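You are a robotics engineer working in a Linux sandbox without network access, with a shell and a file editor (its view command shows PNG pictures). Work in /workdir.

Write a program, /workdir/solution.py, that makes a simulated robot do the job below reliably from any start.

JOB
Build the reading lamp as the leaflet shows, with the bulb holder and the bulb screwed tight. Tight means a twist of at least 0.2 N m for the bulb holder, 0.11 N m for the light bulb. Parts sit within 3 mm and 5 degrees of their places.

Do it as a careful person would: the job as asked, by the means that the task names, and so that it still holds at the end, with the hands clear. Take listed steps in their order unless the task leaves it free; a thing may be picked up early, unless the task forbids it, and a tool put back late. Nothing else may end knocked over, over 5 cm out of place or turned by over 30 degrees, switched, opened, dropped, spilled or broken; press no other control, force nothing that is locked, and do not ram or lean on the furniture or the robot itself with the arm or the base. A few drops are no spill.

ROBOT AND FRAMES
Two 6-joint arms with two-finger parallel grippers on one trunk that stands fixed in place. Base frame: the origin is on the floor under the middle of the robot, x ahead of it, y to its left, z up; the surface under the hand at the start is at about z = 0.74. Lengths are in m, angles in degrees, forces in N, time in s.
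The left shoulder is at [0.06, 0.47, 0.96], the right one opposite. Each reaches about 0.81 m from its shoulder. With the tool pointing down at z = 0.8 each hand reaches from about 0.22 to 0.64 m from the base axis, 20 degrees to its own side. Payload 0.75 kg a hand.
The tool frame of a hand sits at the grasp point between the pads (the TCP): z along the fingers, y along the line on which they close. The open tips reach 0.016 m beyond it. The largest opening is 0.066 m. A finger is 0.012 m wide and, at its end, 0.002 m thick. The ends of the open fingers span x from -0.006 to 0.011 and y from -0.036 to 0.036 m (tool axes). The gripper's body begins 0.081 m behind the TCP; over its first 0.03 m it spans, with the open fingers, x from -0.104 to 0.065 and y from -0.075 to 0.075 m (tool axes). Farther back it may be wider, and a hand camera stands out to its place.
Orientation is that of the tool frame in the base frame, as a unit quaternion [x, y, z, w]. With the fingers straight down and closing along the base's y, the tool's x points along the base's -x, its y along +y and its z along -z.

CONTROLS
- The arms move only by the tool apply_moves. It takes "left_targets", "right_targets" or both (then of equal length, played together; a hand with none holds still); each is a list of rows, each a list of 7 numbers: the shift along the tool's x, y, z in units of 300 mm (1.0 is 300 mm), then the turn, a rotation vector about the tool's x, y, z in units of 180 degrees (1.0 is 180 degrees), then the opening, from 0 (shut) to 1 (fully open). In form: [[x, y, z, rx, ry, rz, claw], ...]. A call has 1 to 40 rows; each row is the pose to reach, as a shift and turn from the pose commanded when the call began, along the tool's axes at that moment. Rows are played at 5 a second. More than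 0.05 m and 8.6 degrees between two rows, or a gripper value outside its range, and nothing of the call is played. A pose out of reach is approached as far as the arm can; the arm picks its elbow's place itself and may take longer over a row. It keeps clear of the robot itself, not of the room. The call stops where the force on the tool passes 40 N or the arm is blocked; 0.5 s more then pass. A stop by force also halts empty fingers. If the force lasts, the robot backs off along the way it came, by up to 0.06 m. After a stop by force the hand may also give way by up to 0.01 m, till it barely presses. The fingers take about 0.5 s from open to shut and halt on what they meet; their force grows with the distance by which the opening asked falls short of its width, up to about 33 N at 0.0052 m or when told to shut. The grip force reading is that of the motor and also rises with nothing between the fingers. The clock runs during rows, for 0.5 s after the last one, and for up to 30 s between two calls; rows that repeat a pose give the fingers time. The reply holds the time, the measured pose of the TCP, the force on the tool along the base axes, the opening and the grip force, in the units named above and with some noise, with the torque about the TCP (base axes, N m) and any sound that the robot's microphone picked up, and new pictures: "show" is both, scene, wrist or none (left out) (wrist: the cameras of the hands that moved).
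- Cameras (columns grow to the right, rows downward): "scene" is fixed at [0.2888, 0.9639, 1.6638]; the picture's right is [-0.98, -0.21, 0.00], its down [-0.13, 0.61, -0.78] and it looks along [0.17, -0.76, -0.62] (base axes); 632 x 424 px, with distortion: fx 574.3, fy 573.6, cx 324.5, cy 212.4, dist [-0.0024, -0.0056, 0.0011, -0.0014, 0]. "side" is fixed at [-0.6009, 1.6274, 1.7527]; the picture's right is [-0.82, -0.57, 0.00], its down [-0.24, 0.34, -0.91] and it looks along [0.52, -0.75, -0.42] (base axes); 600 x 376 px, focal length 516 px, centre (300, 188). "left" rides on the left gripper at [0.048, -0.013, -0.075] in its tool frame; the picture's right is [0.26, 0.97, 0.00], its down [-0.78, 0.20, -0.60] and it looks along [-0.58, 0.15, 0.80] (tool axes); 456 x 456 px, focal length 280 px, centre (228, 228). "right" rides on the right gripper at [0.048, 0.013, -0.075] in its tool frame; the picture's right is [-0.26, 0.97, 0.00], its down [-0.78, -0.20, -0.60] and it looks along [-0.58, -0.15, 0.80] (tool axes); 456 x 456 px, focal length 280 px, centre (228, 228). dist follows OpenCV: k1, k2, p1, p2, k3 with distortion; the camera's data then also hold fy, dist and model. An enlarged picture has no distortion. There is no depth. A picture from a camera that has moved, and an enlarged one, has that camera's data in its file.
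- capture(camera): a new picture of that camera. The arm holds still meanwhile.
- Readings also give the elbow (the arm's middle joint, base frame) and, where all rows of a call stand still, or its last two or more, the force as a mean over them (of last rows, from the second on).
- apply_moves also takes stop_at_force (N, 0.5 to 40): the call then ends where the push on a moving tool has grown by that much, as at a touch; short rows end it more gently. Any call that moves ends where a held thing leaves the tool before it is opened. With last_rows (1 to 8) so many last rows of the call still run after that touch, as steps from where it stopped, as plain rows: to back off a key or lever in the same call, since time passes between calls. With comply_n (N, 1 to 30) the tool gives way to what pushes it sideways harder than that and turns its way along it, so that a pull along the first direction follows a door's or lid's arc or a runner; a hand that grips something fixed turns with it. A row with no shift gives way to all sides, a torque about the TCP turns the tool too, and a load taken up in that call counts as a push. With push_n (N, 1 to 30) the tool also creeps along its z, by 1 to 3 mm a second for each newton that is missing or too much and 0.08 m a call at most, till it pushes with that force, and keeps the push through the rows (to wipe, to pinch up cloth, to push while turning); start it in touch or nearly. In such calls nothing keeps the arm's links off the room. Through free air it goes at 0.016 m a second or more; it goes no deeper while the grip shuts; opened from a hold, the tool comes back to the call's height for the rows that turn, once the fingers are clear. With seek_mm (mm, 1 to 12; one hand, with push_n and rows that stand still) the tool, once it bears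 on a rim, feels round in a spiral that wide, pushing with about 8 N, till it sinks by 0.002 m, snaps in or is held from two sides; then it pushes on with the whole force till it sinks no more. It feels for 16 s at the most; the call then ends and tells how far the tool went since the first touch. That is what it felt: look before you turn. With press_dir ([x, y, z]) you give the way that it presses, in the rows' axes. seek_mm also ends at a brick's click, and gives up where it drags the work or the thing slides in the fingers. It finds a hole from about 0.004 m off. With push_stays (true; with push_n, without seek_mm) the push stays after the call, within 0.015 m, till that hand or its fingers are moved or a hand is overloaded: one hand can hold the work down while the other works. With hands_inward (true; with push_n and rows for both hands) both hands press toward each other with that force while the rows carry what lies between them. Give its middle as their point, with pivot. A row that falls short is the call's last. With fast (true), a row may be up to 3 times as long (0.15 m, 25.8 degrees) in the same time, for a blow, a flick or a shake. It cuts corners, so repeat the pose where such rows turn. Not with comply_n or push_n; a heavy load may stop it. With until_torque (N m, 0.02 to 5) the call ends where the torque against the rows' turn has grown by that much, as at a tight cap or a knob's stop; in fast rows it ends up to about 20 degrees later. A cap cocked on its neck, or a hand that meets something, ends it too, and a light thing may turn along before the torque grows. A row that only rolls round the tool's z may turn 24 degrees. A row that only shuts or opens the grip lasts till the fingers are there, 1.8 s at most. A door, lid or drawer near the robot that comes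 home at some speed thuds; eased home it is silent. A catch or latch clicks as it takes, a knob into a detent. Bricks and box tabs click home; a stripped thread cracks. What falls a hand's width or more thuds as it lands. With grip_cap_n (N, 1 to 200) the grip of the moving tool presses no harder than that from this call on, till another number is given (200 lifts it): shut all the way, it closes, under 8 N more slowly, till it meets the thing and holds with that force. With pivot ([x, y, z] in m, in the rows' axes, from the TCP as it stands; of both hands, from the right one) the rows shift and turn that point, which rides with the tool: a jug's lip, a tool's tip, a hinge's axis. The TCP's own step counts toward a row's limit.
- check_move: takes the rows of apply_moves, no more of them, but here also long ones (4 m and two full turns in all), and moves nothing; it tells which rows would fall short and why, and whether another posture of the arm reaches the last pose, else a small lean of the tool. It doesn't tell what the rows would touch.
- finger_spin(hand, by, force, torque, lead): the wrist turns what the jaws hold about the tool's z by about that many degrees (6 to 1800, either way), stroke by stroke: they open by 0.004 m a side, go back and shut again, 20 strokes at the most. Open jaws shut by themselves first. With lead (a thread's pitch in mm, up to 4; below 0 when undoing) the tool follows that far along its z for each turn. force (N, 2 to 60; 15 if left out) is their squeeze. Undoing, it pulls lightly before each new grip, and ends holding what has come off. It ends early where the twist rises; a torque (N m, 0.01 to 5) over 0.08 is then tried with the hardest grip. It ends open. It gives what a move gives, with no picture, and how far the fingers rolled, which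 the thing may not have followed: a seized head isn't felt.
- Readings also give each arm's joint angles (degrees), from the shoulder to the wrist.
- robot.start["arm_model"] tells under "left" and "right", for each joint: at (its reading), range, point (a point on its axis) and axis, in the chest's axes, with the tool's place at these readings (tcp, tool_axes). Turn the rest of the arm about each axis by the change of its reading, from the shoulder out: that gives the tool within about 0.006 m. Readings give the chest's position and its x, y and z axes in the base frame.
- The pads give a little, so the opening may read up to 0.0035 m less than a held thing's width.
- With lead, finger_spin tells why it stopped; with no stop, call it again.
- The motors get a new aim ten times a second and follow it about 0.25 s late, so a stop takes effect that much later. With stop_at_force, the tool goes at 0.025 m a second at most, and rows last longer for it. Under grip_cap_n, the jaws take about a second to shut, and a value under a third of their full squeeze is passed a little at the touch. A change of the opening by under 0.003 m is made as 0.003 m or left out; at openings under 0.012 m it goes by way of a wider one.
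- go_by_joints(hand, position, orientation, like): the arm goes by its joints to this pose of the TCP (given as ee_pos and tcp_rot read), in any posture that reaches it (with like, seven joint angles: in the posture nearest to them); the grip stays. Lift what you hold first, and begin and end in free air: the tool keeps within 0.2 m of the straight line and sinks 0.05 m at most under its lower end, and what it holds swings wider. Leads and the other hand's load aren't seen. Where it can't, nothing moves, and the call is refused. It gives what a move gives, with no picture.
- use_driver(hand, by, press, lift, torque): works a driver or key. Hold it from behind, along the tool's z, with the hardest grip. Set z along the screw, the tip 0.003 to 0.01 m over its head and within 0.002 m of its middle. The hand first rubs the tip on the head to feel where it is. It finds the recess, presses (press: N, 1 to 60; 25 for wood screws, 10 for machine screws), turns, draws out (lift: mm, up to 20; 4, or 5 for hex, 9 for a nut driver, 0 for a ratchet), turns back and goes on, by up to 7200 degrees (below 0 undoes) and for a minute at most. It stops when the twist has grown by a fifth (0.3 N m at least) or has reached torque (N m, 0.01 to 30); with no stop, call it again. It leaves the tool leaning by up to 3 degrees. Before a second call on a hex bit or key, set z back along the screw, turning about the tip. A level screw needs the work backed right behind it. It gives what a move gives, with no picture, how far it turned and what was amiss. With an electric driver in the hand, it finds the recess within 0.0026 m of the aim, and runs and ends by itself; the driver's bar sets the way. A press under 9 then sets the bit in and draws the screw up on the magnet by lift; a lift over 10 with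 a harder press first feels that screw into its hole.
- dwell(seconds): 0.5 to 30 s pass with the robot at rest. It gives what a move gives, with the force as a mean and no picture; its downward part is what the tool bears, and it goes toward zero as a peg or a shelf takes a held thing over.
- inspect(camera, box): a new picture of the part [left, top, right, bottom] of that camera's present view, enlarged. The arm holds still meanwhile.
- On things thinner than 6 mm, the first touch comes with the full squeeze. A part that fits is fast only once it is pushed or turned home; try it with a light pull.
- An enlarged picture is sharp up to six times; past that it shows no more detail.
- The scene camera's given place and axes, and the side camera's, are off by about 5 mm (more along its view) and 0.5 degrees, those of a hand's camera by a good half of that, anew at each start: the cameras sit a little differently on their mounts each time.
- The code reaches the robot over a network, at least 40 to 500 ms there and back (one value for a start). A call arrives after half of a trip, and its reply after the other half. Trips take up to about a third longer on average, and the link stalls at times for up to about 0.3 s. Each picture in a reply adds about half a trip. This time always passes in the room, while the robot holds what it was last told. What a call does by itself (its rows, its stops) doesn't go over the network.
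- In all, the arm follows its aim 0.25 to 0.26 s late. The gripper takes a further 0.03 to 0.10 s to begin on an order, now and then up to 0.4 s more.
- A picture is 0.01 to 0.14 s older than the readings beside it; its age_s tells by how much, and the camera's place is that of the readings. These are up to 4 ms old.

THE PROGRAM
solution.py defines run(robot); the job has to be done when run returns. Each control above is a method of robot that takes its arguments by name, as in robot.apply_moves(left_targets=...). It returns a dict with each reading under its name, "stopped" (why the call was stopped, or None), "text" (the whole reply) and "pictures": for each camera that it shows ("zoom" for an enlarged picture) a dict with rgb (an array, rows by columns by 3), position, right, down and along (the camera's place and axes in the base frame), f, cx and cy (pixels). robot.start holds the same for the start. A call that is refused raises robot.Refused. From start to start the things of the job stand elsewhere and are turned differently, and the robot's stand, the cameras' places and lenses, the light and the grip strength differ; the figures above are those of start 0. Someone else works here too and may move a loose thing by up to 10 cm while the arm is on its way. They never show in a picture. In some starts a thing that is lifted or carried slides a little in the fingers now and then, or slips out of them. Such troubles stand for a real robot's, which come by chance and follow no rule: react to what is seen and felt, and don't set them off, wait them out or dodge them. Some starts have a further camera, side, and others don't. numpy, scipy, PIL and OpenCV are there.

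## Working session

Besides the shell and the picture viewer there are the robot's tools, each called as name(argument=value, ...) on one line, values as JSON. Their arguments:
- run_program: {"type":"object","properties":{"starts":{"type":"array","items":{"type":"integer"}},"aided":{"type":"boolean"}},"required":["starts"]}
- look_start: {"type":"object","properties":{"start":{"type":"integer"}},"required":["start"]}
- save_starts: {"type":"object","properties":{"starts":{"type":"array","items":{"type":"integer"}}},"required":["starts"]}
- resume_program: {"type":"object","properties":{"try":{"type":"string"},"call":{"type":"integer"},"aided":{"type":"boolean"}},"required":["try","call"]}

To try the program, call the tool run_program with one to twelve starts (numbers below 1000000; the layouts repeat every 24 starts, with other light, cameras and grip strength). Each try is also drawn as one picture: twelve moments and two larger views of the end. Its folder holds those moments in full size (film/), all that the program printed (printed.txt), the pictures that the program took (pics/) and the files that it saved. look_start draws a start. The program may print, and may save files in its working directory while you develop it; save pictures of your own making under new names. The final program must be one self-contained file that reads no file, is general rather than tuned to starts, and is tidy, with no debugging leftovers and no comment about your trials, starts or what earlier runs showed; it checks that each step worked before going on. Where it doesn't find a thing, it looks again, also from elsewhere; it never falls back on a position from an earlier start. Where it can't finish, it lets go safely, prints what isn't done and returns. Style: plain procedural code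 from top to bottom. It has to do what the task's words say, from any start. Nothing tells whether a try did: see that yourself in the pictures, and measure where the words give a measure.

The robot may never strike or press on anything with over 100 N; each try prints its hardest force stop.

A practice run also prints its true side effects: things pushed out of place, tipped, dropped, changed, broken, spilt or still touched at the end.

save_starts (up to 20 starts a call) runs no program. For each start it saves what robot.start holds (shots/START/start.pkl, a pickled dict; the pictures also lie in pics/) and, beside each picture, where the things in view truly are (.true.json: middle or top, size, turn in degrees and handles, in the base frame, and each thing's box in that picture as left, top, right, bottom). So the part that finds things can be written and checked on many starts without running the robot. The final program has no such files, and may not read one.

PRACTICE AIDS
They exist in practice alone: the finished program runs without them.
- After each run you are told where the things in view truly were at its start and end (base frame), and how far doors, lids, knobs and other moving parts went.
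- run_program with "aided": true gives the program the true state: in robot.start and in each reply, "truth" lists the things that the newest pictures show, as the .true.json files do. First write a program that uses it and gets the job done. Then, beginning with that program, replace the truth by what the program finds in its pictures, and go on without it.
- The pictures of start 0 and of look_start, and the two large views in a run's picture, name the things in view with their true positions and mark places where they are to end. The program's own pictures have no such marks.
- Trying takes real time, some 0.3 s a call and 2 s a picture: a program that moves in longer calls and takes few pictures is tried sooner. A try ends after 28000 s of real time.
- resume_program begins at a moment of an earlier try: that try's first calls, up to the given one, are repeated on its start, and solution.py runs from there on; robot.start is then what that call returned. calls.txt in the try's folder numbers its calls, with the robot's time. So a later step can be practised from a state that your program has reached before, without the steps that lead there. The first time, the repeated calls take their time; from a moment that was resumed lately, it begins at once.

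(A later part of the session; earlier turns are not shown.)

View /workdir/dev/sheet0.png

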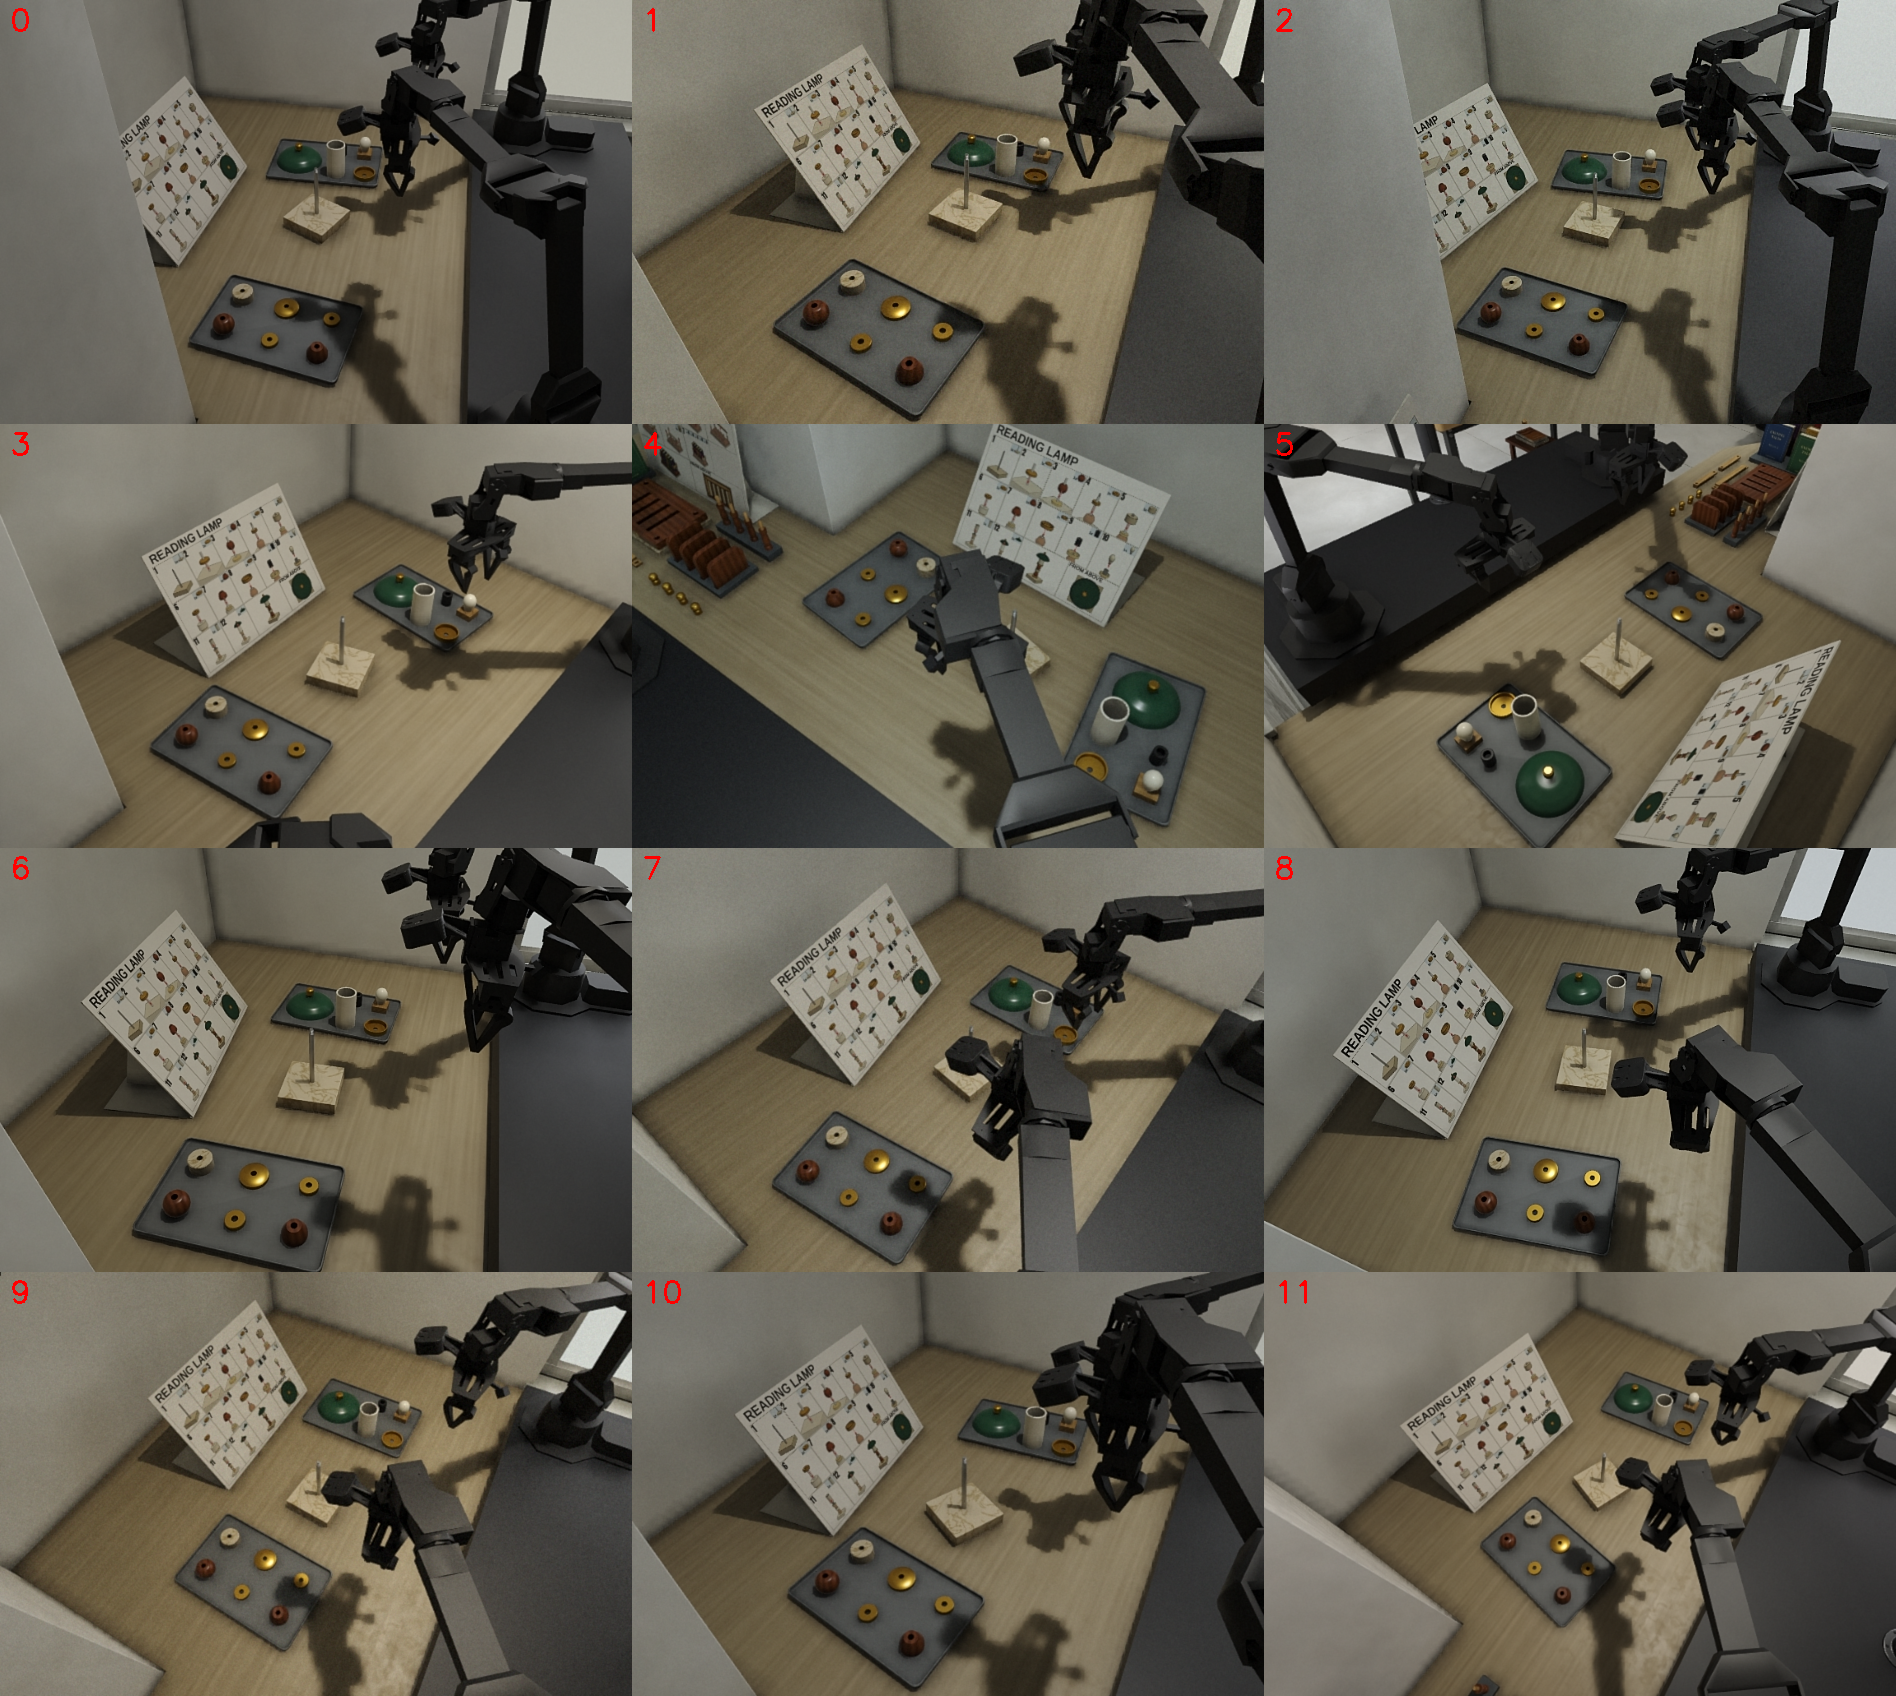

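View /workdir/dev/sheet1.png

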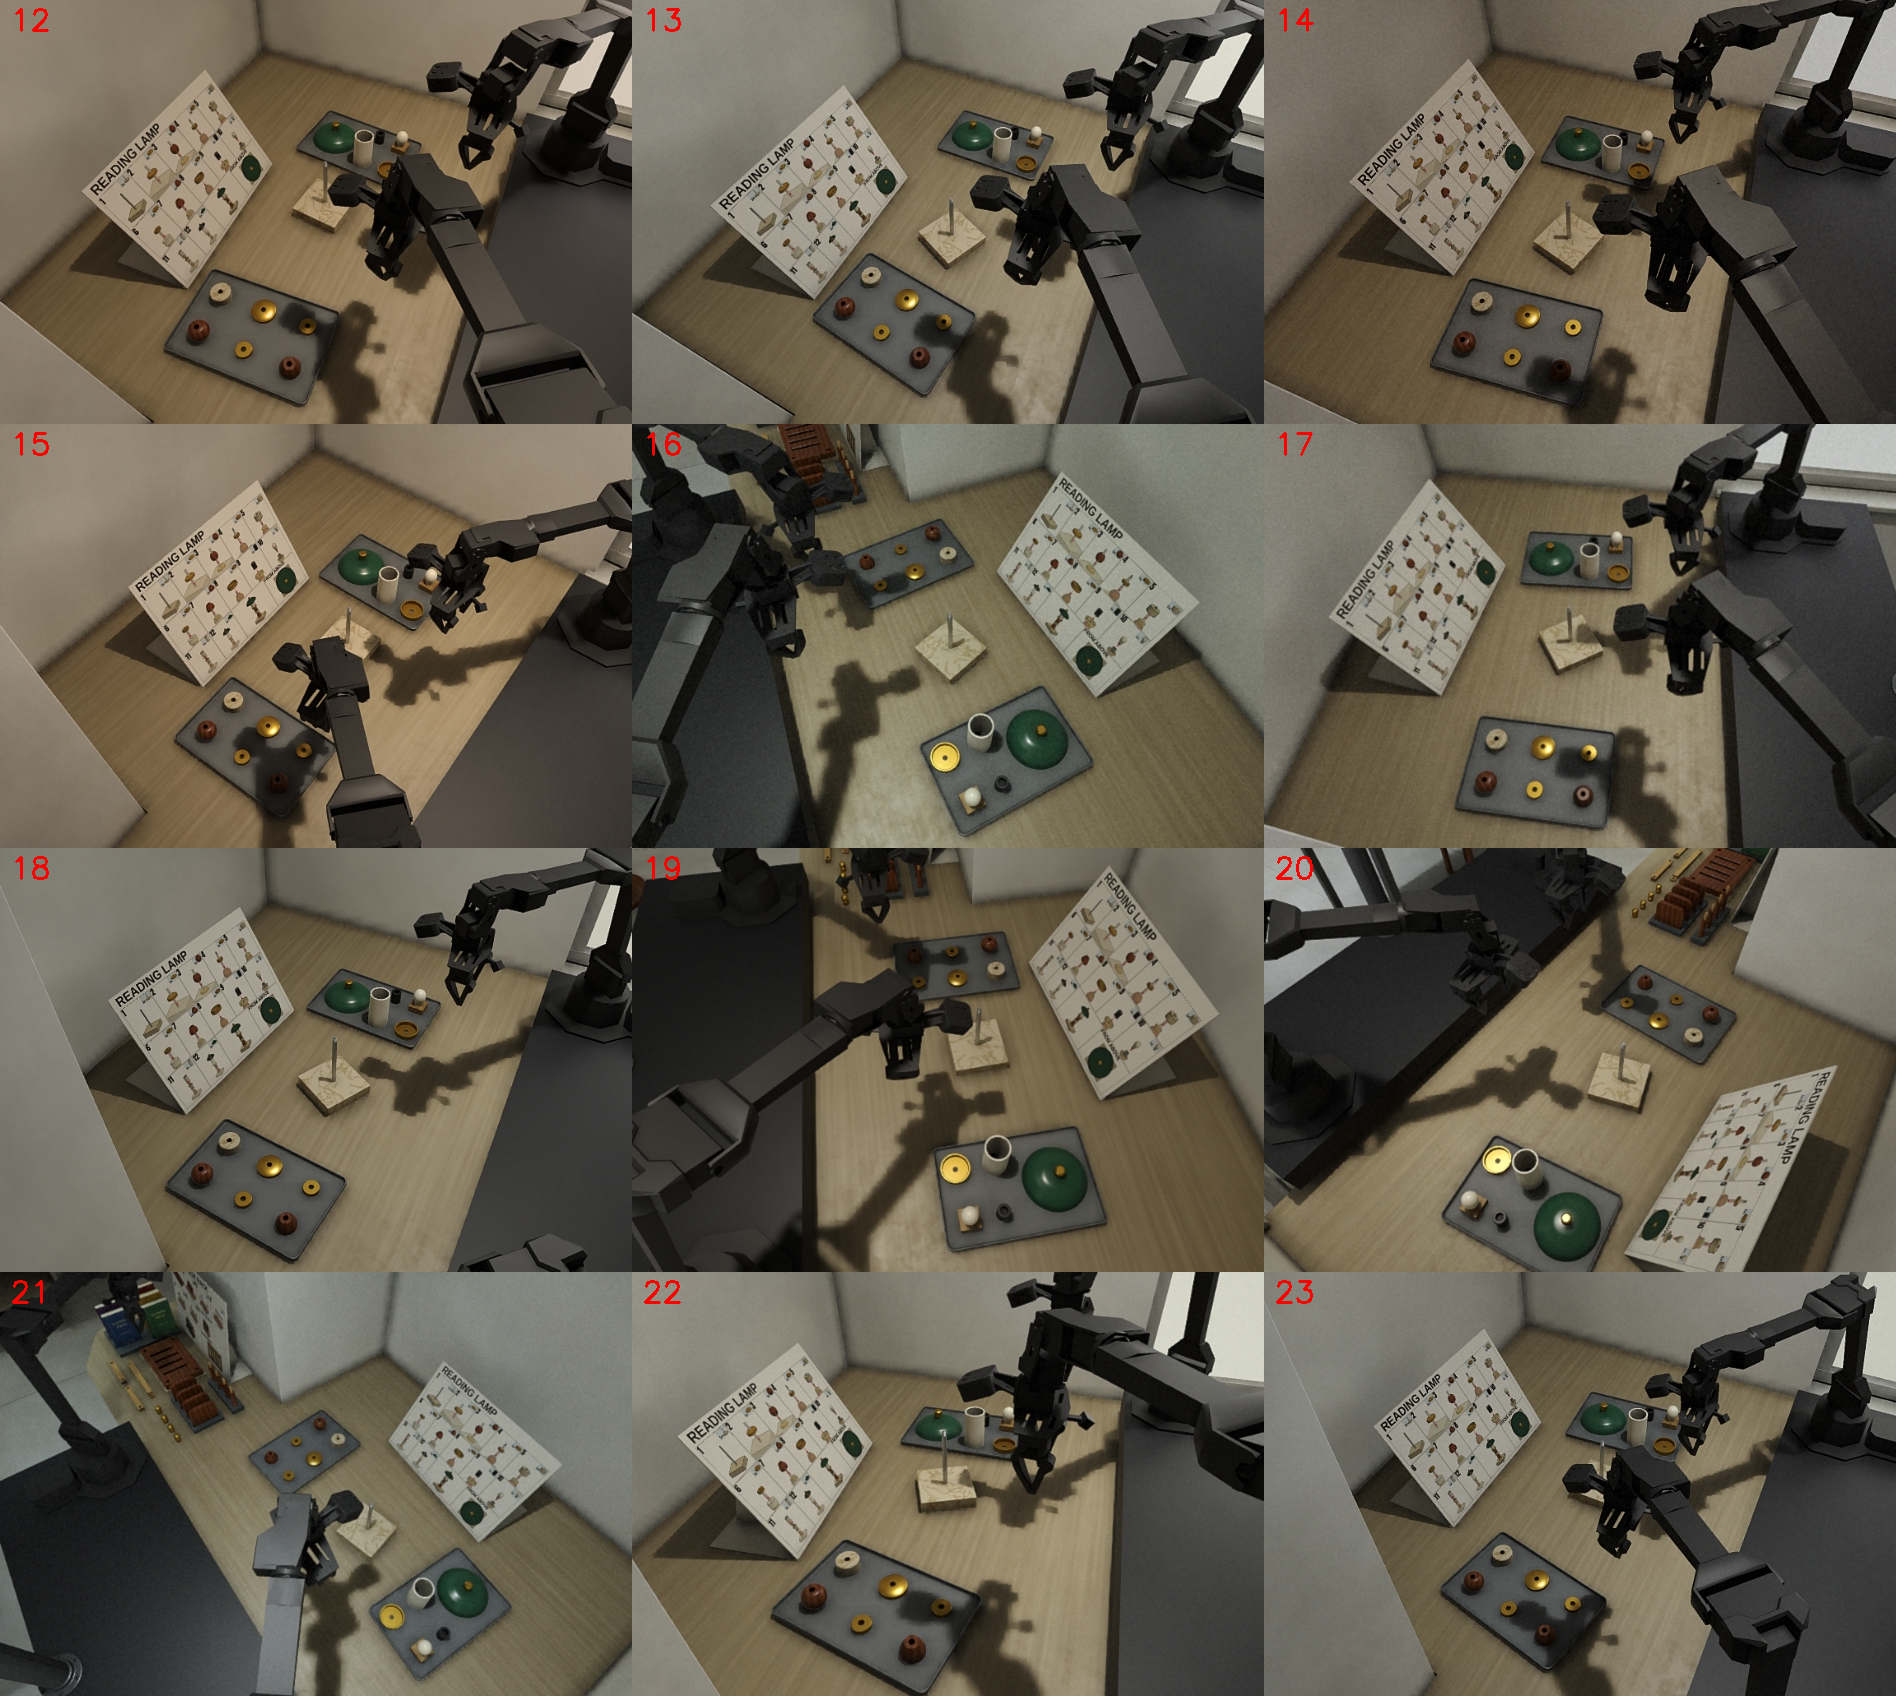

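```bash
cd /workdir; cat > solution.py <<'E'
import numpy as np, cv2
from scipy.spatial.transform import Rotation as Rot
def save(name,p):
    cv2.imwrite(name+'.png',np.ascontiguousarray(p['rgb'][...,::-1]))
    print(name,{k:(v if k!='rgb' else v.shape) for k,v in p.items()})
def run(robot):
    print([a for a in dir(robot) if not a.startswith('_')])
    for i,b in enumerate([[115,40,295,235],[120,60,200,170],[180,40,260,140],[150,130,240,235],[215,90,295,190],[295,115,440,200],[135,255,355,424],[290,145,380,245]]):
        r=robot.inspect(camera='scene',box=b)
        save(f'z{i}',r['pictures']['zoom'])
    print(r['text'])
    print({k:v for k,v in r.items() if k not in('pictures','text')})
E
```

```text
(no output)
```

run_program(starts=[1], aided=true)

```text
start 1: the program ran to its end; ended at 4 s after 8 calls; force stops 0; side effects: none; picture: runs/004_start1/film.png
truly, at the start (base frame, m): lamp foot middle [0.549, -0.116, 0.823], turned -97.0 degrees; brass collar middle [0.548, 0.183, 0.752], turned -7.0 degrees; cherry ball middle [0.658, 0.261, 0.764], turned -7.0 degrees; brass ring middle [0.449, 0.195, 0.751], turned -7.0 degrees; marble drum middle [0.647, 0.171, 0.758], turned -7.0 degrees; brass ring middle [0.559, 0.273, 0.751], turned -7.0 degrees; cherry cone middle [0.46, 0.285, 0.76], turned -7.0 degrees; brass dish middle [0.458, -0.332, 0.753], turned 2.0 degrees; opal sleeve middle [0.538, -0.328, 0.794], turned 2.0 degrees; lamp shade middle [0.653, -0.374, 0.775], turned 2.0 degrees; bulb holder middle [0.537, -0.429, 0.763], turned 2.0 degrees; light bulb middle [0.472, -0.431, 0.779], turned 2.0 degrees; grey shade tray middle [0.575, -0.377, 0.752], turned -88.0 degrees
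truly, at the end (base frame, m): lamp foot middle [0.549, -0.116, 0.823], turned -97.0 degrees; brass collar middle [0.548, 0.183, 0.752], turned -7.0 degrees; cherry ball middle [0.658, 0.261, 0.764], turned -7.0 degrees; brass ring middle [0.449, 0.195, 0.751], turned -7.0 degrees; marble drum middle [0.647, 0.171, 0.758], turned -7.0 degrees; brass ring middle [0.559, 0.273, 0.751], turned -7.0 degrees; cherry cone middle [0.46, 0.285, 0.76], turned -7.0 degrees; brass dish middle [0.458, -0.332, 0.753], turned 2.0 degrees; opal sleeve middle [0.538, -0.328, 0.794], turned 2.0 degrees; lamp shade middle [0.653, -0.374, 0.775], turned 2.0 degrees; bulb holder middle [0.537, -0.429, 0.763], turned 2.0 degrees; light bulb middle [0.472, -0.431, 0.779], turned 2.0 degrees; grey shade tray middle [0.575, -0.377, 0.752], turned -88.0 degrees
, 3)}
z6 {'position': array([0.2078, 0.6319, 1.3879]), 'right': array([-0.9029, -0.4299,  0.    ]), 'down': array([-0.2584,  0.5427, -0.7992]), 'along': array([ 0.3436, -0.7215, -0.6011]), 'f': 1160.1, 'cx': 513.3, 'cy': -105.9, 'age_s': 0.106, 'rgb': (421, 632, 3)}
z7 {'position': array([0.2078, 0.6319, 1.3879]), 'right': array([-0.9029, -0.4299,  0.    ]), 'down': array([-0.2584,  0.5427, -0.7992]), 'along': array([ 0.3436, -0.7215, -0.6011]), 'f': 1960.5, 'cx': 271.5, 'cy': 284.1, 'age_s': 0.129, 'rgb': (421, 632, 3)}
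4.21 times; it has an f, cx and cy of its own
{'stopped': None, '4.21 times; it has an f, cx and cy of its own': '', 'truth': [{'name': 'lamp foot', 'centre': [0.549, -0.116, 0.823], 'size': [0.12, 0.12, 0.167], 'yaw': -97.0, 'tilt': 0, 'foot_top_z': [0.74, 0.907]}, {'name': 'brass collar', 'centre': [0.548, 0.183, 0.752], 'size': [0.052, 0.052, 0.012], 'yaw': -7.0, 'tilt': 0, 'foot_top_z': [0.746, 0.758]}, {'name': 'cherry ball', 'centre': [0.658, 0.261, 0.764], 'size': [0.044, 0.044, 0.036], 'yaw': -7.0, 'tilt': 0, 'foot_top_z': [0.746, 0.782]}, {'name': 'brass ring', 'centre': [0.449, 0.195, 0.751], 'size': [0.034, 0.034, 0.01], 'yaw': -7.0, 'tilt': 0, 'foot_top_z': [0.746, 0.756]}, {'name': 'marble drum', 'centre': [0.647, 0.171, 0.758], 'size': [0.044, 0.044, 0.025], 'yaw': -7.0, 'tilt': 0, 'foot_top_z': [0.746, 0.771]}, {'name': 'brass ring', 'centre': [0.559, 0.273, 0.751], 'size': [0.034, 0.034, 0.01], 'yaw': -7.0, 'tilt': 0, 'foot_top_z': [0.746, 0.756]}, {'name': 'cherry cone', 'centre': [0.46, 0.285, 0.76], 'size': [0.042, 0.042, 0.028], 'yaw': -7.0, 'tilt': 0, 'foot_top_z': [0.746, 0.774]}, {'name': 'brass dish', 'centre': [0.458, -0.332, 0.753], 'size': [0.059, 0.059, 0.014], 'yaw': 2.0, 'tilt': 0, 'foot_top_z': [0.746, 0.76]}, {'name': 'opal sleeve', 'centre': [0.538, -0.328, 0.794], 'size': [0.05, 0.05, 0.096], 'yaw': 2.0, 'tilt': 0, 'foot_top_z': [0.746, 0.842]}, {'name': 'lamp shade', 'centre': [0.653, -0.374, 0.775], 'size': [0.132, 0.132, 0.057], 'yaw': 2.0, 'tilt': 0, 'foot_top_z': [0.746, 0.803]}, {'name': 'bulb holder', 'centre': [0.537, -0.429, 0.763], 'size': [0.026, 0.026, 0.034], 'yaw': 2.0, 'tilt': 0, 'foot_top_z': [0.746, 0.78]}, {'name': 'light bulb', 'centre': [0.472, -0.431, 0.779], 'size': [0.032, 0.032, 0.059], 'yaw': 2.0, 'tilt': 0, 'foot_top_z':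 [0.75, 0.809]}, {'name': 'grey shade tray', 'centre': [0.575, -0.377, 0.752], 'size': [0.2, 0.31, 0.024], 'yaw': -88.0, 'tilt': 0, 'foot_top_z': [0.74, 0.764]}]}
```

```bash
cd /workdir; ls -R runs/004_start1 | head -50; cat runs/004_start1/printed.txt | head -5; cat runs/004_start1/calls.txt; cd runs/004_start1; python3 -c "
import cv2,numpy as np,glob
fs=sorted(glob.glob('**/z?.png',recursive=True));print(fs)
ims=[cv2.imread(f) for f in fs]
print([i.shape for i in ims])
ims=[cv2.resize(i,(632,421)) if i.shape[:2]!=(421,632) else i for i in ims]
cv2.imwrite('/workdir/dev/a.png',np.vstack([np.hstack(ims[1:3]),np.hstack(ims[3:5])]))
cv2.imwrite('/workdir/dev/b.png',np.vstack([np.hstack([ims[0],ims[5]]),np.hstack(ims[6:8])]))
"
```

```text
runs/004_start1:
calls.txt
film
film.png
pics
printed.txt
solution.py
z0.png
z1.png
z2.png
z3.png
z4.png
z5.png
z6.png
z7.png

runs/004_start1/film:
00_0s.png
01_0s.png
02_0s.png
03_0s.png
04_0s.png
05_0s.png
06_4s.png
07_4s.png
08_4s.png
09_4s.png
10_4s.png
11_4s.png

runs/004_start1/pics:
000_left.json
000_left.png
000_right.json
000_right.png
000_scene.json
000_scene.png
000_side.json
000_side.png
001_zoom.json
001_zoom.png
002_zoom.json
002_zoom.png
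003_zoom.json
003_zoom.png
004_zoom.json
004_zoom.png
005_zoom.json
005_zoom.png
006_zoom.json
['Refused', 'start']
z0 {'position': array([0.2078, 0.6319, 1.3879]), 'right': array([-0.9029, -0.4299,  0.    ]), 'down': array([-0.2584,  0.5427, -0.7992]), 'along': array([ 0.3436, -0.7215, -0.6011]), 'f': 1003.8, 'cx': 573.3, 'cy': 372.5, 'age_s': 0.102, 'rgb': (421, 632, 3)}
z1 {'position': array([0.2078, 0.6319, 1.3879]), 'right': array([-0.9029, -0.4299,  0.    ]), 'down': array([-0.2584,  0.5427, -0.7992]), 'along': array([ 0.3436, -0.7215, -0.6011]), 'f': 1779.1, 'cx': 943.8, 'cy': 583.5, 'age_s': 0.102, 'rgb': (421, 632, 3)}
z2 {'position': array([0.2078, 0.6319, 1.3879]), 'right': array([-0.9029, -0.4299,  0.    ]), 'down': array([-0.2584,  0.5427, -0.7992]), 'along': array([ 0.3436, -0.7215, -0.6011]), 'f': 1957.3, 'cx': 754.7, 'cy': 726.0, 'age_s': 0.128, 'rgb': (421, 632, 3)}
z3 {'position': array([0.2078, 0.6319, 1.3879]), 'right': array([-0.9029, -0.4299,  0.    ]), 'down': array([-0.2584,  0.5427, -0.7992]), 'along': array([ 0.3436, -0.7215, -0.6011]), 'f': 1866.9, 'cx': 834.4, 'cy': 330.8, 'age_s': 0.118, 'rgb': (421, 632, 3)}
1 0.2 s inspect
2 0.7 s inspect
3 1.3 s inspect
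4 1.8 s inspect
5 2.2 s inspect
6 2.7 s inspect
7 3.1 s inspect
8 3.7 s inspect
['z0.png', 'z1.png', 'z2.png', 'z3.png', 'z4.png', 'z5.png', 'z6.png', 'z7.png']
[(421, 632, 3), (421, 632, 3), (421, 632, 3), (421, 632, 3), (421, 632, 3), (421, 632, 3), (421, 632, 3), (421, 632, 3)]
```

View /workdir/dev/a.png

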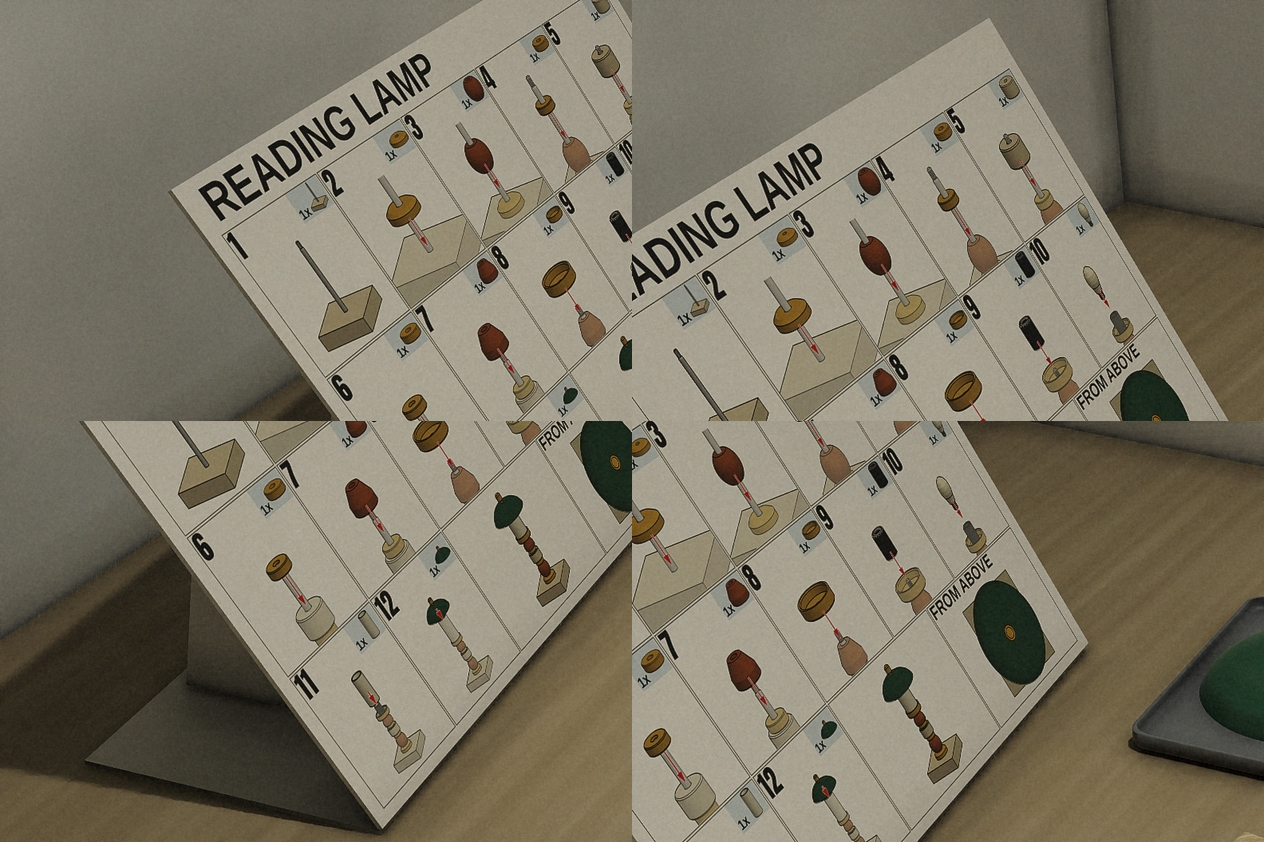

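View /workdir/dev/b.png

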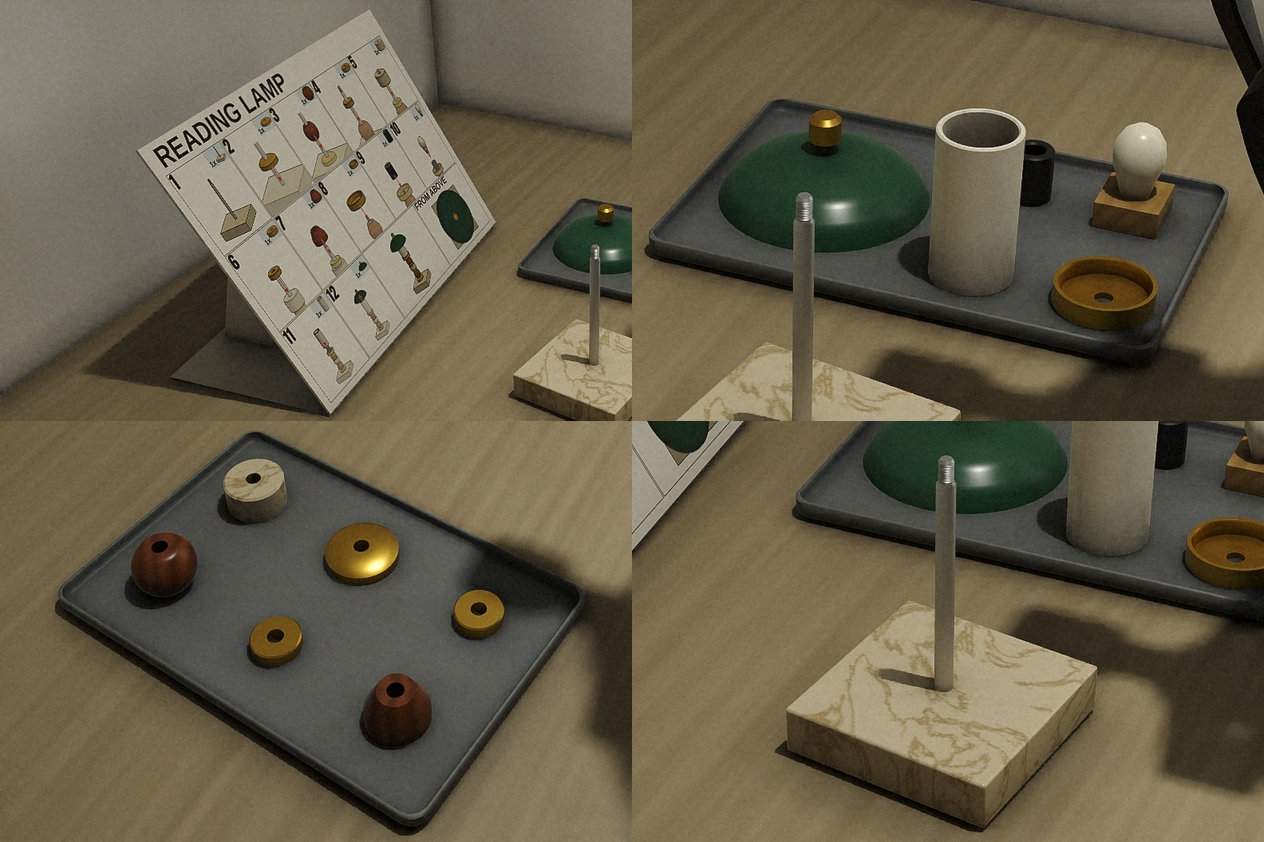

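```bash
cd /workdir
cat > dev/lib0.py <<'E'
import numpy as np, cv2, pickle, math
from scipy.spatial.transform import Rotation as Rot
np.set_printoptions(precision=4,suppress=True,linewidth=200)
S={}
LOG=[]
def note(r,tag=''):
    for k,v in r.items():
        if k not in('pictures',): S[k]=v
    rec={k:v for k,v in S.items() if k not in ('arm_model','robot')}
    rec['tag']=tag
    rec['pictures']={c:{k:(cv2.imencode('.png',np.ascontiguousarray(v))[1] if k=='rgb' else v) for k,v in p.items()} for c,p in r.get('pictures',{}).items()}
    LOG.append(rec)
    return r
def dump(): pickle.dump(LOG,open('log.pkl','wb'))
def pose(h): return np.array(S[h+'_ee_pos']),Rot.from_quat(S[h+'_tcp_rot']).as_matrix()
def orient(az,tilt,roll=0):
    "fingers lean toward azimuth az by tilt; camera on the near side for roll 0"
    return Rot.from_euler('ZYZ',[az,180-tilt,roll],degrees=True).as_matrix()
SH={'left':np.array([.06,.47,.96]),'right':np.array([.06,-.47,.96])}
def azim(h,p): return math.degrees(math.atan2(p[1]-SH[h][1],p[0]-SH[h][0]))
GRIP={'left':1.,'right':1.}
def rows_to(h,p,R,step=.03,rstep=6,hold=1):
    p0,R0=pose(h)
    d=R0.T@(np.array(p)-p0); w=Rot.from_matrix(R0.T@R).as_rotvec(degrees=True)
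    n=max(1,int(np.ceil(max(np.linalg.norm(d)/step,np.linalg.norm(w)/rstep))))
    rows=[list(d*i/n/.3)+list(w*i/n/180)+[GRIP[h]] for i in range(1,n+1)]
    return [[float(x) for x in r] for r in rows+[rows[-1]]*hold]
def move(h,p,R=None,tag='move',step=.03,rstep=6,hold=1,**kw):
    if R is None: R=pose(h)[1]
    return note(S['robot'].apply_moves(**{h+'_targets':rows_to(h,p,R,step,rstep,hold)},**kw),tag)
def goto(h,p,R,n=2,**kw):
    for i in range(n): r=move(h,p,R,**kw)
    return r
def shift(h,d,**kw):
    return move(h,pose(h)[0]+np.array(d),None,**kw)
def grip(h,w,n=3,**kw):
    GRIP[h]=min(1.,max(0.,w/.066))
    return note(S['robot'].apply_moves(**{h+'_targets':[[0,0,0,0,0,0,GRIP[h]]]*n},**kw),'grip')
def cap(c,tag='cap'): return note(S['robot'].capture(camera=c),tag)['pictures'][c]
def zoom(c,box,tag='zoom'): return note(S['robot'].inspect(camera=c,box=[int(b) for b in box]),tag)['pictures']['zoom']
def proj(c,P):
    d=np.array(P)-c['position']; z=d@c['along']
    return np.stack([c['cx']+c['f']*(d@c['right'])/z,c['cy']+c['f']*(d@c['down'])/z],-1)
def save(n,p): cv2.imwrite(n+'.png',np.ascontiguousarray(p['rgb'][...,::-1]))
def thing(n,k=0): return [t for t in S['truth'] if t['name']==n][k]
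def begin(robot):
    S['robot']=robot; note(robot.start,'start')
    for h in GRIP: GRIP[h]=1. if S[h+'_grip_force']<2 else 0.
    if 'left_gripper_width' in S:
        for h in GRIP:
            if S[h+'_grip_force']<2: GRIP[h]=min(1,S[h+'_gripper_width']/.066)
def show(h): print('  t',S['t'],h,'p',S[h+'_ee_pos'],'F',S[h+'_wrist_force'],'M',S[h+'_moment'],'w',S[h+'_gripper_width'],'g',S[h+'_grip_force'],'q',S[h+'_joint angles'],'stop',S['stopped'])
E
cat > dev/e1.py <<'E'
def run(robot):
    begin(robot)
    T={t['name']:np.array(t['centre']) for t in S['truth']}
    h='left'
    p=np.array([.45,.25,.92]); R=orient(azim(h,p),0)
    r=move(h,p,R); print(r['text']); 
    for i in range(3):
        print('err',(pose(h)[0]-p)*1000,Rot.from_matrix(pose(h)[1]@R.T).as_rotvec(degrees=True)); move(h,p,R); show(h)
    cap('left','L0')
    for ax in range(3):
        for sgn in (1,-1,1):
            p0=pose(h)[0]; out=[]
            for k in range(8):
                d=np.zeros(3); d[ax]=sgn*.0015
                shift(h,d,hold=0); out.append((pose(h)[0]-p0)*1000)
            print('axis',ax,sgn,np.round(np.array(out).T,1).tolist(),S['left_wrist_force'])
            cap('left',f'L{ax}{sgn}')
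    # leaflet
    h='right'
    p=np.array([.5,-.12,1.08]); R=orient(10,35,0)
    goto(h,p,R); show(h)
    save('leaf',cap(h))
    print(robot.check_move(right_targets=rows_to(h,T['lamp foot']+[0,0,.12],orient(40,0)))['text'])
    dump()
E
cat dev/lib0.py dev/e1.py > solution.py
```

```text
(no output)
```

run_program(starts=[1], aided=true)

```text
start 1: the program ran to its end; ended at 91 s after 90 calls; force stops 0; side effects: none; picture: runs/005_start1/film.png
truly, at the start (base frame, m): lamp foot middle [0.549, -0.116, 0.823], turned -97.0 degrees; brass collar middle [0.548, 0.183, 0.752], turned -7.0 degrees; cherry ball middle [0.658, 0.261, 0.764], turned -7.0 degrees; brass ring middle [0.449, 0.195, 0.751], turned -7.0 degrees; marble drum middle [0.647, 0.171, 0.758], turned -7.0 degrees; brass ring middle [0.559, 0.273, 0.751], turned -7.0 degrees; cherry cone middle [0.46, 0.285, 0.76], turned -7.0 degrees; brass dish middle [0.458, -0.332, 0.753], turned 2.0 degrees; opal sleeve middle [0.538, -0.328, 0.794], turned 2.0 degrees; lamp shade middle [0.653, -0.374, 0.775], turned 2.0 degrees; bulb holder middle [0.537, -0.429, 0.763], turned 2.0 degrees; light bulb middle [0.472, -0.431, 0.779], turned 2.0 degrees; grey shade tray middle [0.575, -0.377, 0.752], turned -88.0 degrees
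truly, at the end (base frame, m): lamp foot middle [0.549, -0.116, 0.823], turned -97.0 degrees; brass collar middle [0.548, 0.183, 0.752], turned -7.0 degrees; cherry ball middle [0.658, 0.261, 0.764], turned -7.0 degrees; brass ring middle [0.449, 0.195, 0.751], turned -7.0 degrees; marble drum middle [0.647, 0.171, 0.758], turned -7.0 degrees; brass ring middle [0.559, 0.273, 0.751], turned -7.0 degrees; cherry cone middle [0.46, 0.285, 0.76], turned -7.0 degrees; brass dish middle [0.458, -0.332, 0.753], turned 2.0 degrees; opal sleeve middle [0.538, -0.328, 0.794], turned 2.0 degrees; lamp shade middle [0.653, -0.374, 0.775], turned 2.0 degrees; bulb holder middle [0.537, -0.429, 0.763], turned 2.0 degrees; light bulb middle [0.472, -0.431, 0.779], turned 2.0 degrees; grey bead tray middle [0.554, 0.228, 0.747], turned -97.0 degrees; spindle middle [0.495, 0.54, 0.796], turned 0.0 degrees; divider middle [0.385, 0.543, 0.784], turned -90.0 degrees; spindle middle [0.495, 0.59, 0.796], turned 0.0 degrees
.0, 0.0], [0.0, 0.0, 1.0]]
err [-0.5 -1.6  7. ] [-0.9213 -0.3504 -0.118 ]
  t 4.3 left p [0.4505, 0.2499, 0.9192] F [-1.5, 0.5, 2.0] M [-0.05, -0.06, -0.05] w 0.066 g 0.1 q [29.4, 21.3, 0.0, 87.9, 0.1, 70.7, -0.3] stop None
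err [ 0.5 -0.1 -0.8] [-0.1399 -0.0817 -0.2288]
  t 5.5 left p [0.4501, 0.2502, 0.9186] F [-3.3, 1.1, 1.5] M [-0.13, -0.19, -0.02] w 0.066 g 0.1 q [29.4, 21.4, 0.0, 87.9, 0.1, 70.8, -0.3] stop None
err [ 0.1  0.2 -1.4] [-0.0817  0.1399 -0.2288]
  t 6.7 left p [0.4495, 0.2518, 0.9187] F [-6.6, 5.5, -0.6] M [-0.17, -0.17, 0.03] w 0.066 g 0.0 q [29.4, 21.4, 0.0, 87.9, -0.2, 71.2, 0.3] stop None
axis 0 1 [[0.1, 1.5, 3.4, 4.6, 5.1, 6.3, 8.5, 9.7], [-0.2, -1.1, -2.1, -2.8, -2.9, -2.6, -2.8, -2.3], [-0.3, -0.2, -0.4, -0.6, -0.7, 0.4, 0.3, -0.4]] [-10.7, 5.9, -1.6]
axis 0 -1 [[0.4, 0.4, -0.4, -2.4, -4.1, -6.1, -6.9, -8.9], [-0.1, 0.0, 0.4, 1.6, 2.1, 2.8, 1.6, 1.7], [0.1, 0.1, -1.4, -3.9, -6.2, -9.0, -9.4, -11.3]] [10.0, -4.3, 0.3]
axis 0 1 [[-0.5, -0.2, 1.0, 2.7, 3.9, 5.2, 7.4, 8.9], [-0.1, -0.2, -0.6, -1.5, -1.5, -1.6, -1.3, -0.7], [-0.1, 0.3, 1.8, 3.9, 5.8, 7.3, 9.5, 10.7]] [-10.5, 5.2, -2.5]
axis 1 1 [[0.6, 1.4, 1.9, 1.5, 2.0, 2.1, 2.4, 2.5], [0.9, 1.3, 2.8, 3.9, 5.4, 7.3, 8.5, 10.2], [0.1, 0.2, -0.1, -0.9, -1.5, -2.1, -2.4, -3.3]] [6.4, -3.6, 2.5]
axis 1 -1 [[-0.2, -0.5, -0.7, -1.1, -0.6, -0.9, -1.6, -1.0], [0.2, -0.2, -0.7, -2.3, -4.3, -5.2, -7.0, -8.3], [-0.4, -0.5, -0.4, -0.1, 1.6, 1.7, 2.0, 3.0]] [-9.9, 6.1, -1.7]
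axis 1 1 [[0.2, 0.2, 0.6, 1.3, 1.9, 1.5, 1.6, 0.6], [-0.2, -0.3, 0.7, 2.3, 3.7, 4.5, 6.3, 7.5], [0.2, 0.2, -0.1, -0.3, -0.3, -1.1, -1.9, -3.8]] [6.7, -3.3, 1.1]
axis 2 1 [[0.3, -0.1, -0.6, -1.0, -1.8, -2.1, -3.0, -2.9], [1.0, 1.2, 1.6, 1.9, 2.2, 2.4, 2.8, 2.8], [0.0, 0.0, -0.1, 0.1, 0.5, 0.9, 1.5, 2.7]] [-1.1, 1.0, -4.8]
axis 2 -1 [[0.4, 1.2, 1.7, 2.1, 3.4, 3.1, 3.1, 3.5], [-0.3, -0.5, -0.8, -1.0, -1.4, -1.5, -1.5, -1.6], [0.6, 0.9, 0.8, 0.9, 0.8, -0.8, -1.1, -1.2]] [3.3, -2.3, 1.2]
axis 2 1 [[-0.3, -0.5, -0.8, -1.9, -2.2, -2.6, -2.9, -3.0], [0.3, 0.4, 0.7, 1.2, 1.4, 1.4, 1.6, 2.1], [0.0, -0.1, 0.0, -0.2, 0.1, 0.6, 1.1, 1.8]] [-1.5, 1.0, -4.4]
  t 89.8 right p [0.5007, -0.1193, 1.0813] F [-9.3, -8.5, -4.0] M [-0.08, 0.22, -0.06] w 0.066 g 0.1 q [45.3, 21.6, 0.0, 63.1, -21.3, 66.6, 38.5] stop None
right hand would fall short: row 7, 8, 9 (row 7: the arm is stretched; short by 0.016 m and 5.0 degrees; no clear posture reaches the last pose from here; it does with the tool turned by [19.0, -23.0, 0.0] degrees about the base axes)
```

```bash
cd /workdir; head -20 runs/005_start1/printed.txt; cat > dev/ld.py <<'E'
import pickle,cv2,numpy as np
np.set_printoptions(precision=4,suppress=True,linewidth=200)
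def load(run):
    L=pickle.load(open(f'/workdir/runs/{run}/log.pkl','rb'))
    return L
def pic(rec,c=None):
    p=dict(rec['pictures'][c or list(rec['pictures'])[0]]); p['rgb']=cv2.imdecode(p['rgb'],1); return p
def proj(c,P):
    d=np.array(P)-c['position']; z=d@c['along']
    return np.stack([c['cx']+c['f']*(d@c['right'])/z,c['cy']+c['f']*(d@c['down'])/z],-1)
def sheet(ims,name,cols=3,size=None):
    size=size or (max(i.shape[1] for i in ims),max(i.shape[0] for i in ims))
    out=[]
    for i in ims:
        s=min(size[0]/i.shape[1],size[1]/i.shape[0]); j=cv2.resize(i,None,fx=s,fy=s,interpolation=cv2.INTER_AREA if s<1 else cv2.INTER_CUBIC) if s!=1 else i
        o=np.zeros((size[1],size[0],3),np.uint8); o[:j.shape[0],:j.shape[1]]=j[:size[1],:size[0]]; out.append(o)
    while len(out)%cols: out.append(out[0]*0)
    cv2.imwrite(name,np.vstack([np.hstack(out[k:k+cols]) for k in range(0,len(out),cols)])[...,::-1])
E
cd dev; python3 - <<'E'
from ld import *
L=load('005_start1')
ims=[]
for r in L:
    if r['tag'] in('L0','cap'):
        p=pic(r); im=p['rgb'].copy()
        for t in r['truth']:
            u=proj(p,t['centre'][:2]+[t['foot_top_z'][1]])
            cv2.drawMarker(im,tuple(int(x) for x in u),(255,0,255),0,8)
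        ims.append(im)
sheet(ims,'a.png',2,(800,800))
E
```

```text
t: 3.0
left_ee_pos: [0.4495, 0.2484, 0.927]
left_tcp_rot: [0.255, 0.967, -0.007, 0.005]
left_wrist_force: [2.1, -2.5, 3.7]
left_moment: [0.15, 0.18, 0.0]
left_gripper_width: 0.066
left_grip_force: 0.0
left_joint angles: [29.4, 20.4, 0.0, 87.8, 0.7, 71.0, -0.4]
left_elbow: [0.2001, 0.3912, 1.2199]
right_ee_pos: [0.3594, -0.2127, 0.9845]
right_tcp_rot: [0.0, 1.0, -0.003, -0.005]
right_wrist_force: [0.0, 1.1, 0.4]
right_moment: [-0.07, -0.02, -0.02]
right_gripper_width: 0.066
right_grip_force: 0.1
right_joint angles: [40.6, 8.7, 0.0, 93.5, 0.2, 78.5, 40.5]
right_elbow: [0.1392, -0.402, 1.2481]
left joints allow a turn about the tool's z of: [170.0, -170.0]
chest position: [0.0001, -0.0, 0.96]
chest axes: [[1.0, 0.0, 0.0], [0.0, 1.0, 0.0], [0.0, 0.0, 1.0]]
```

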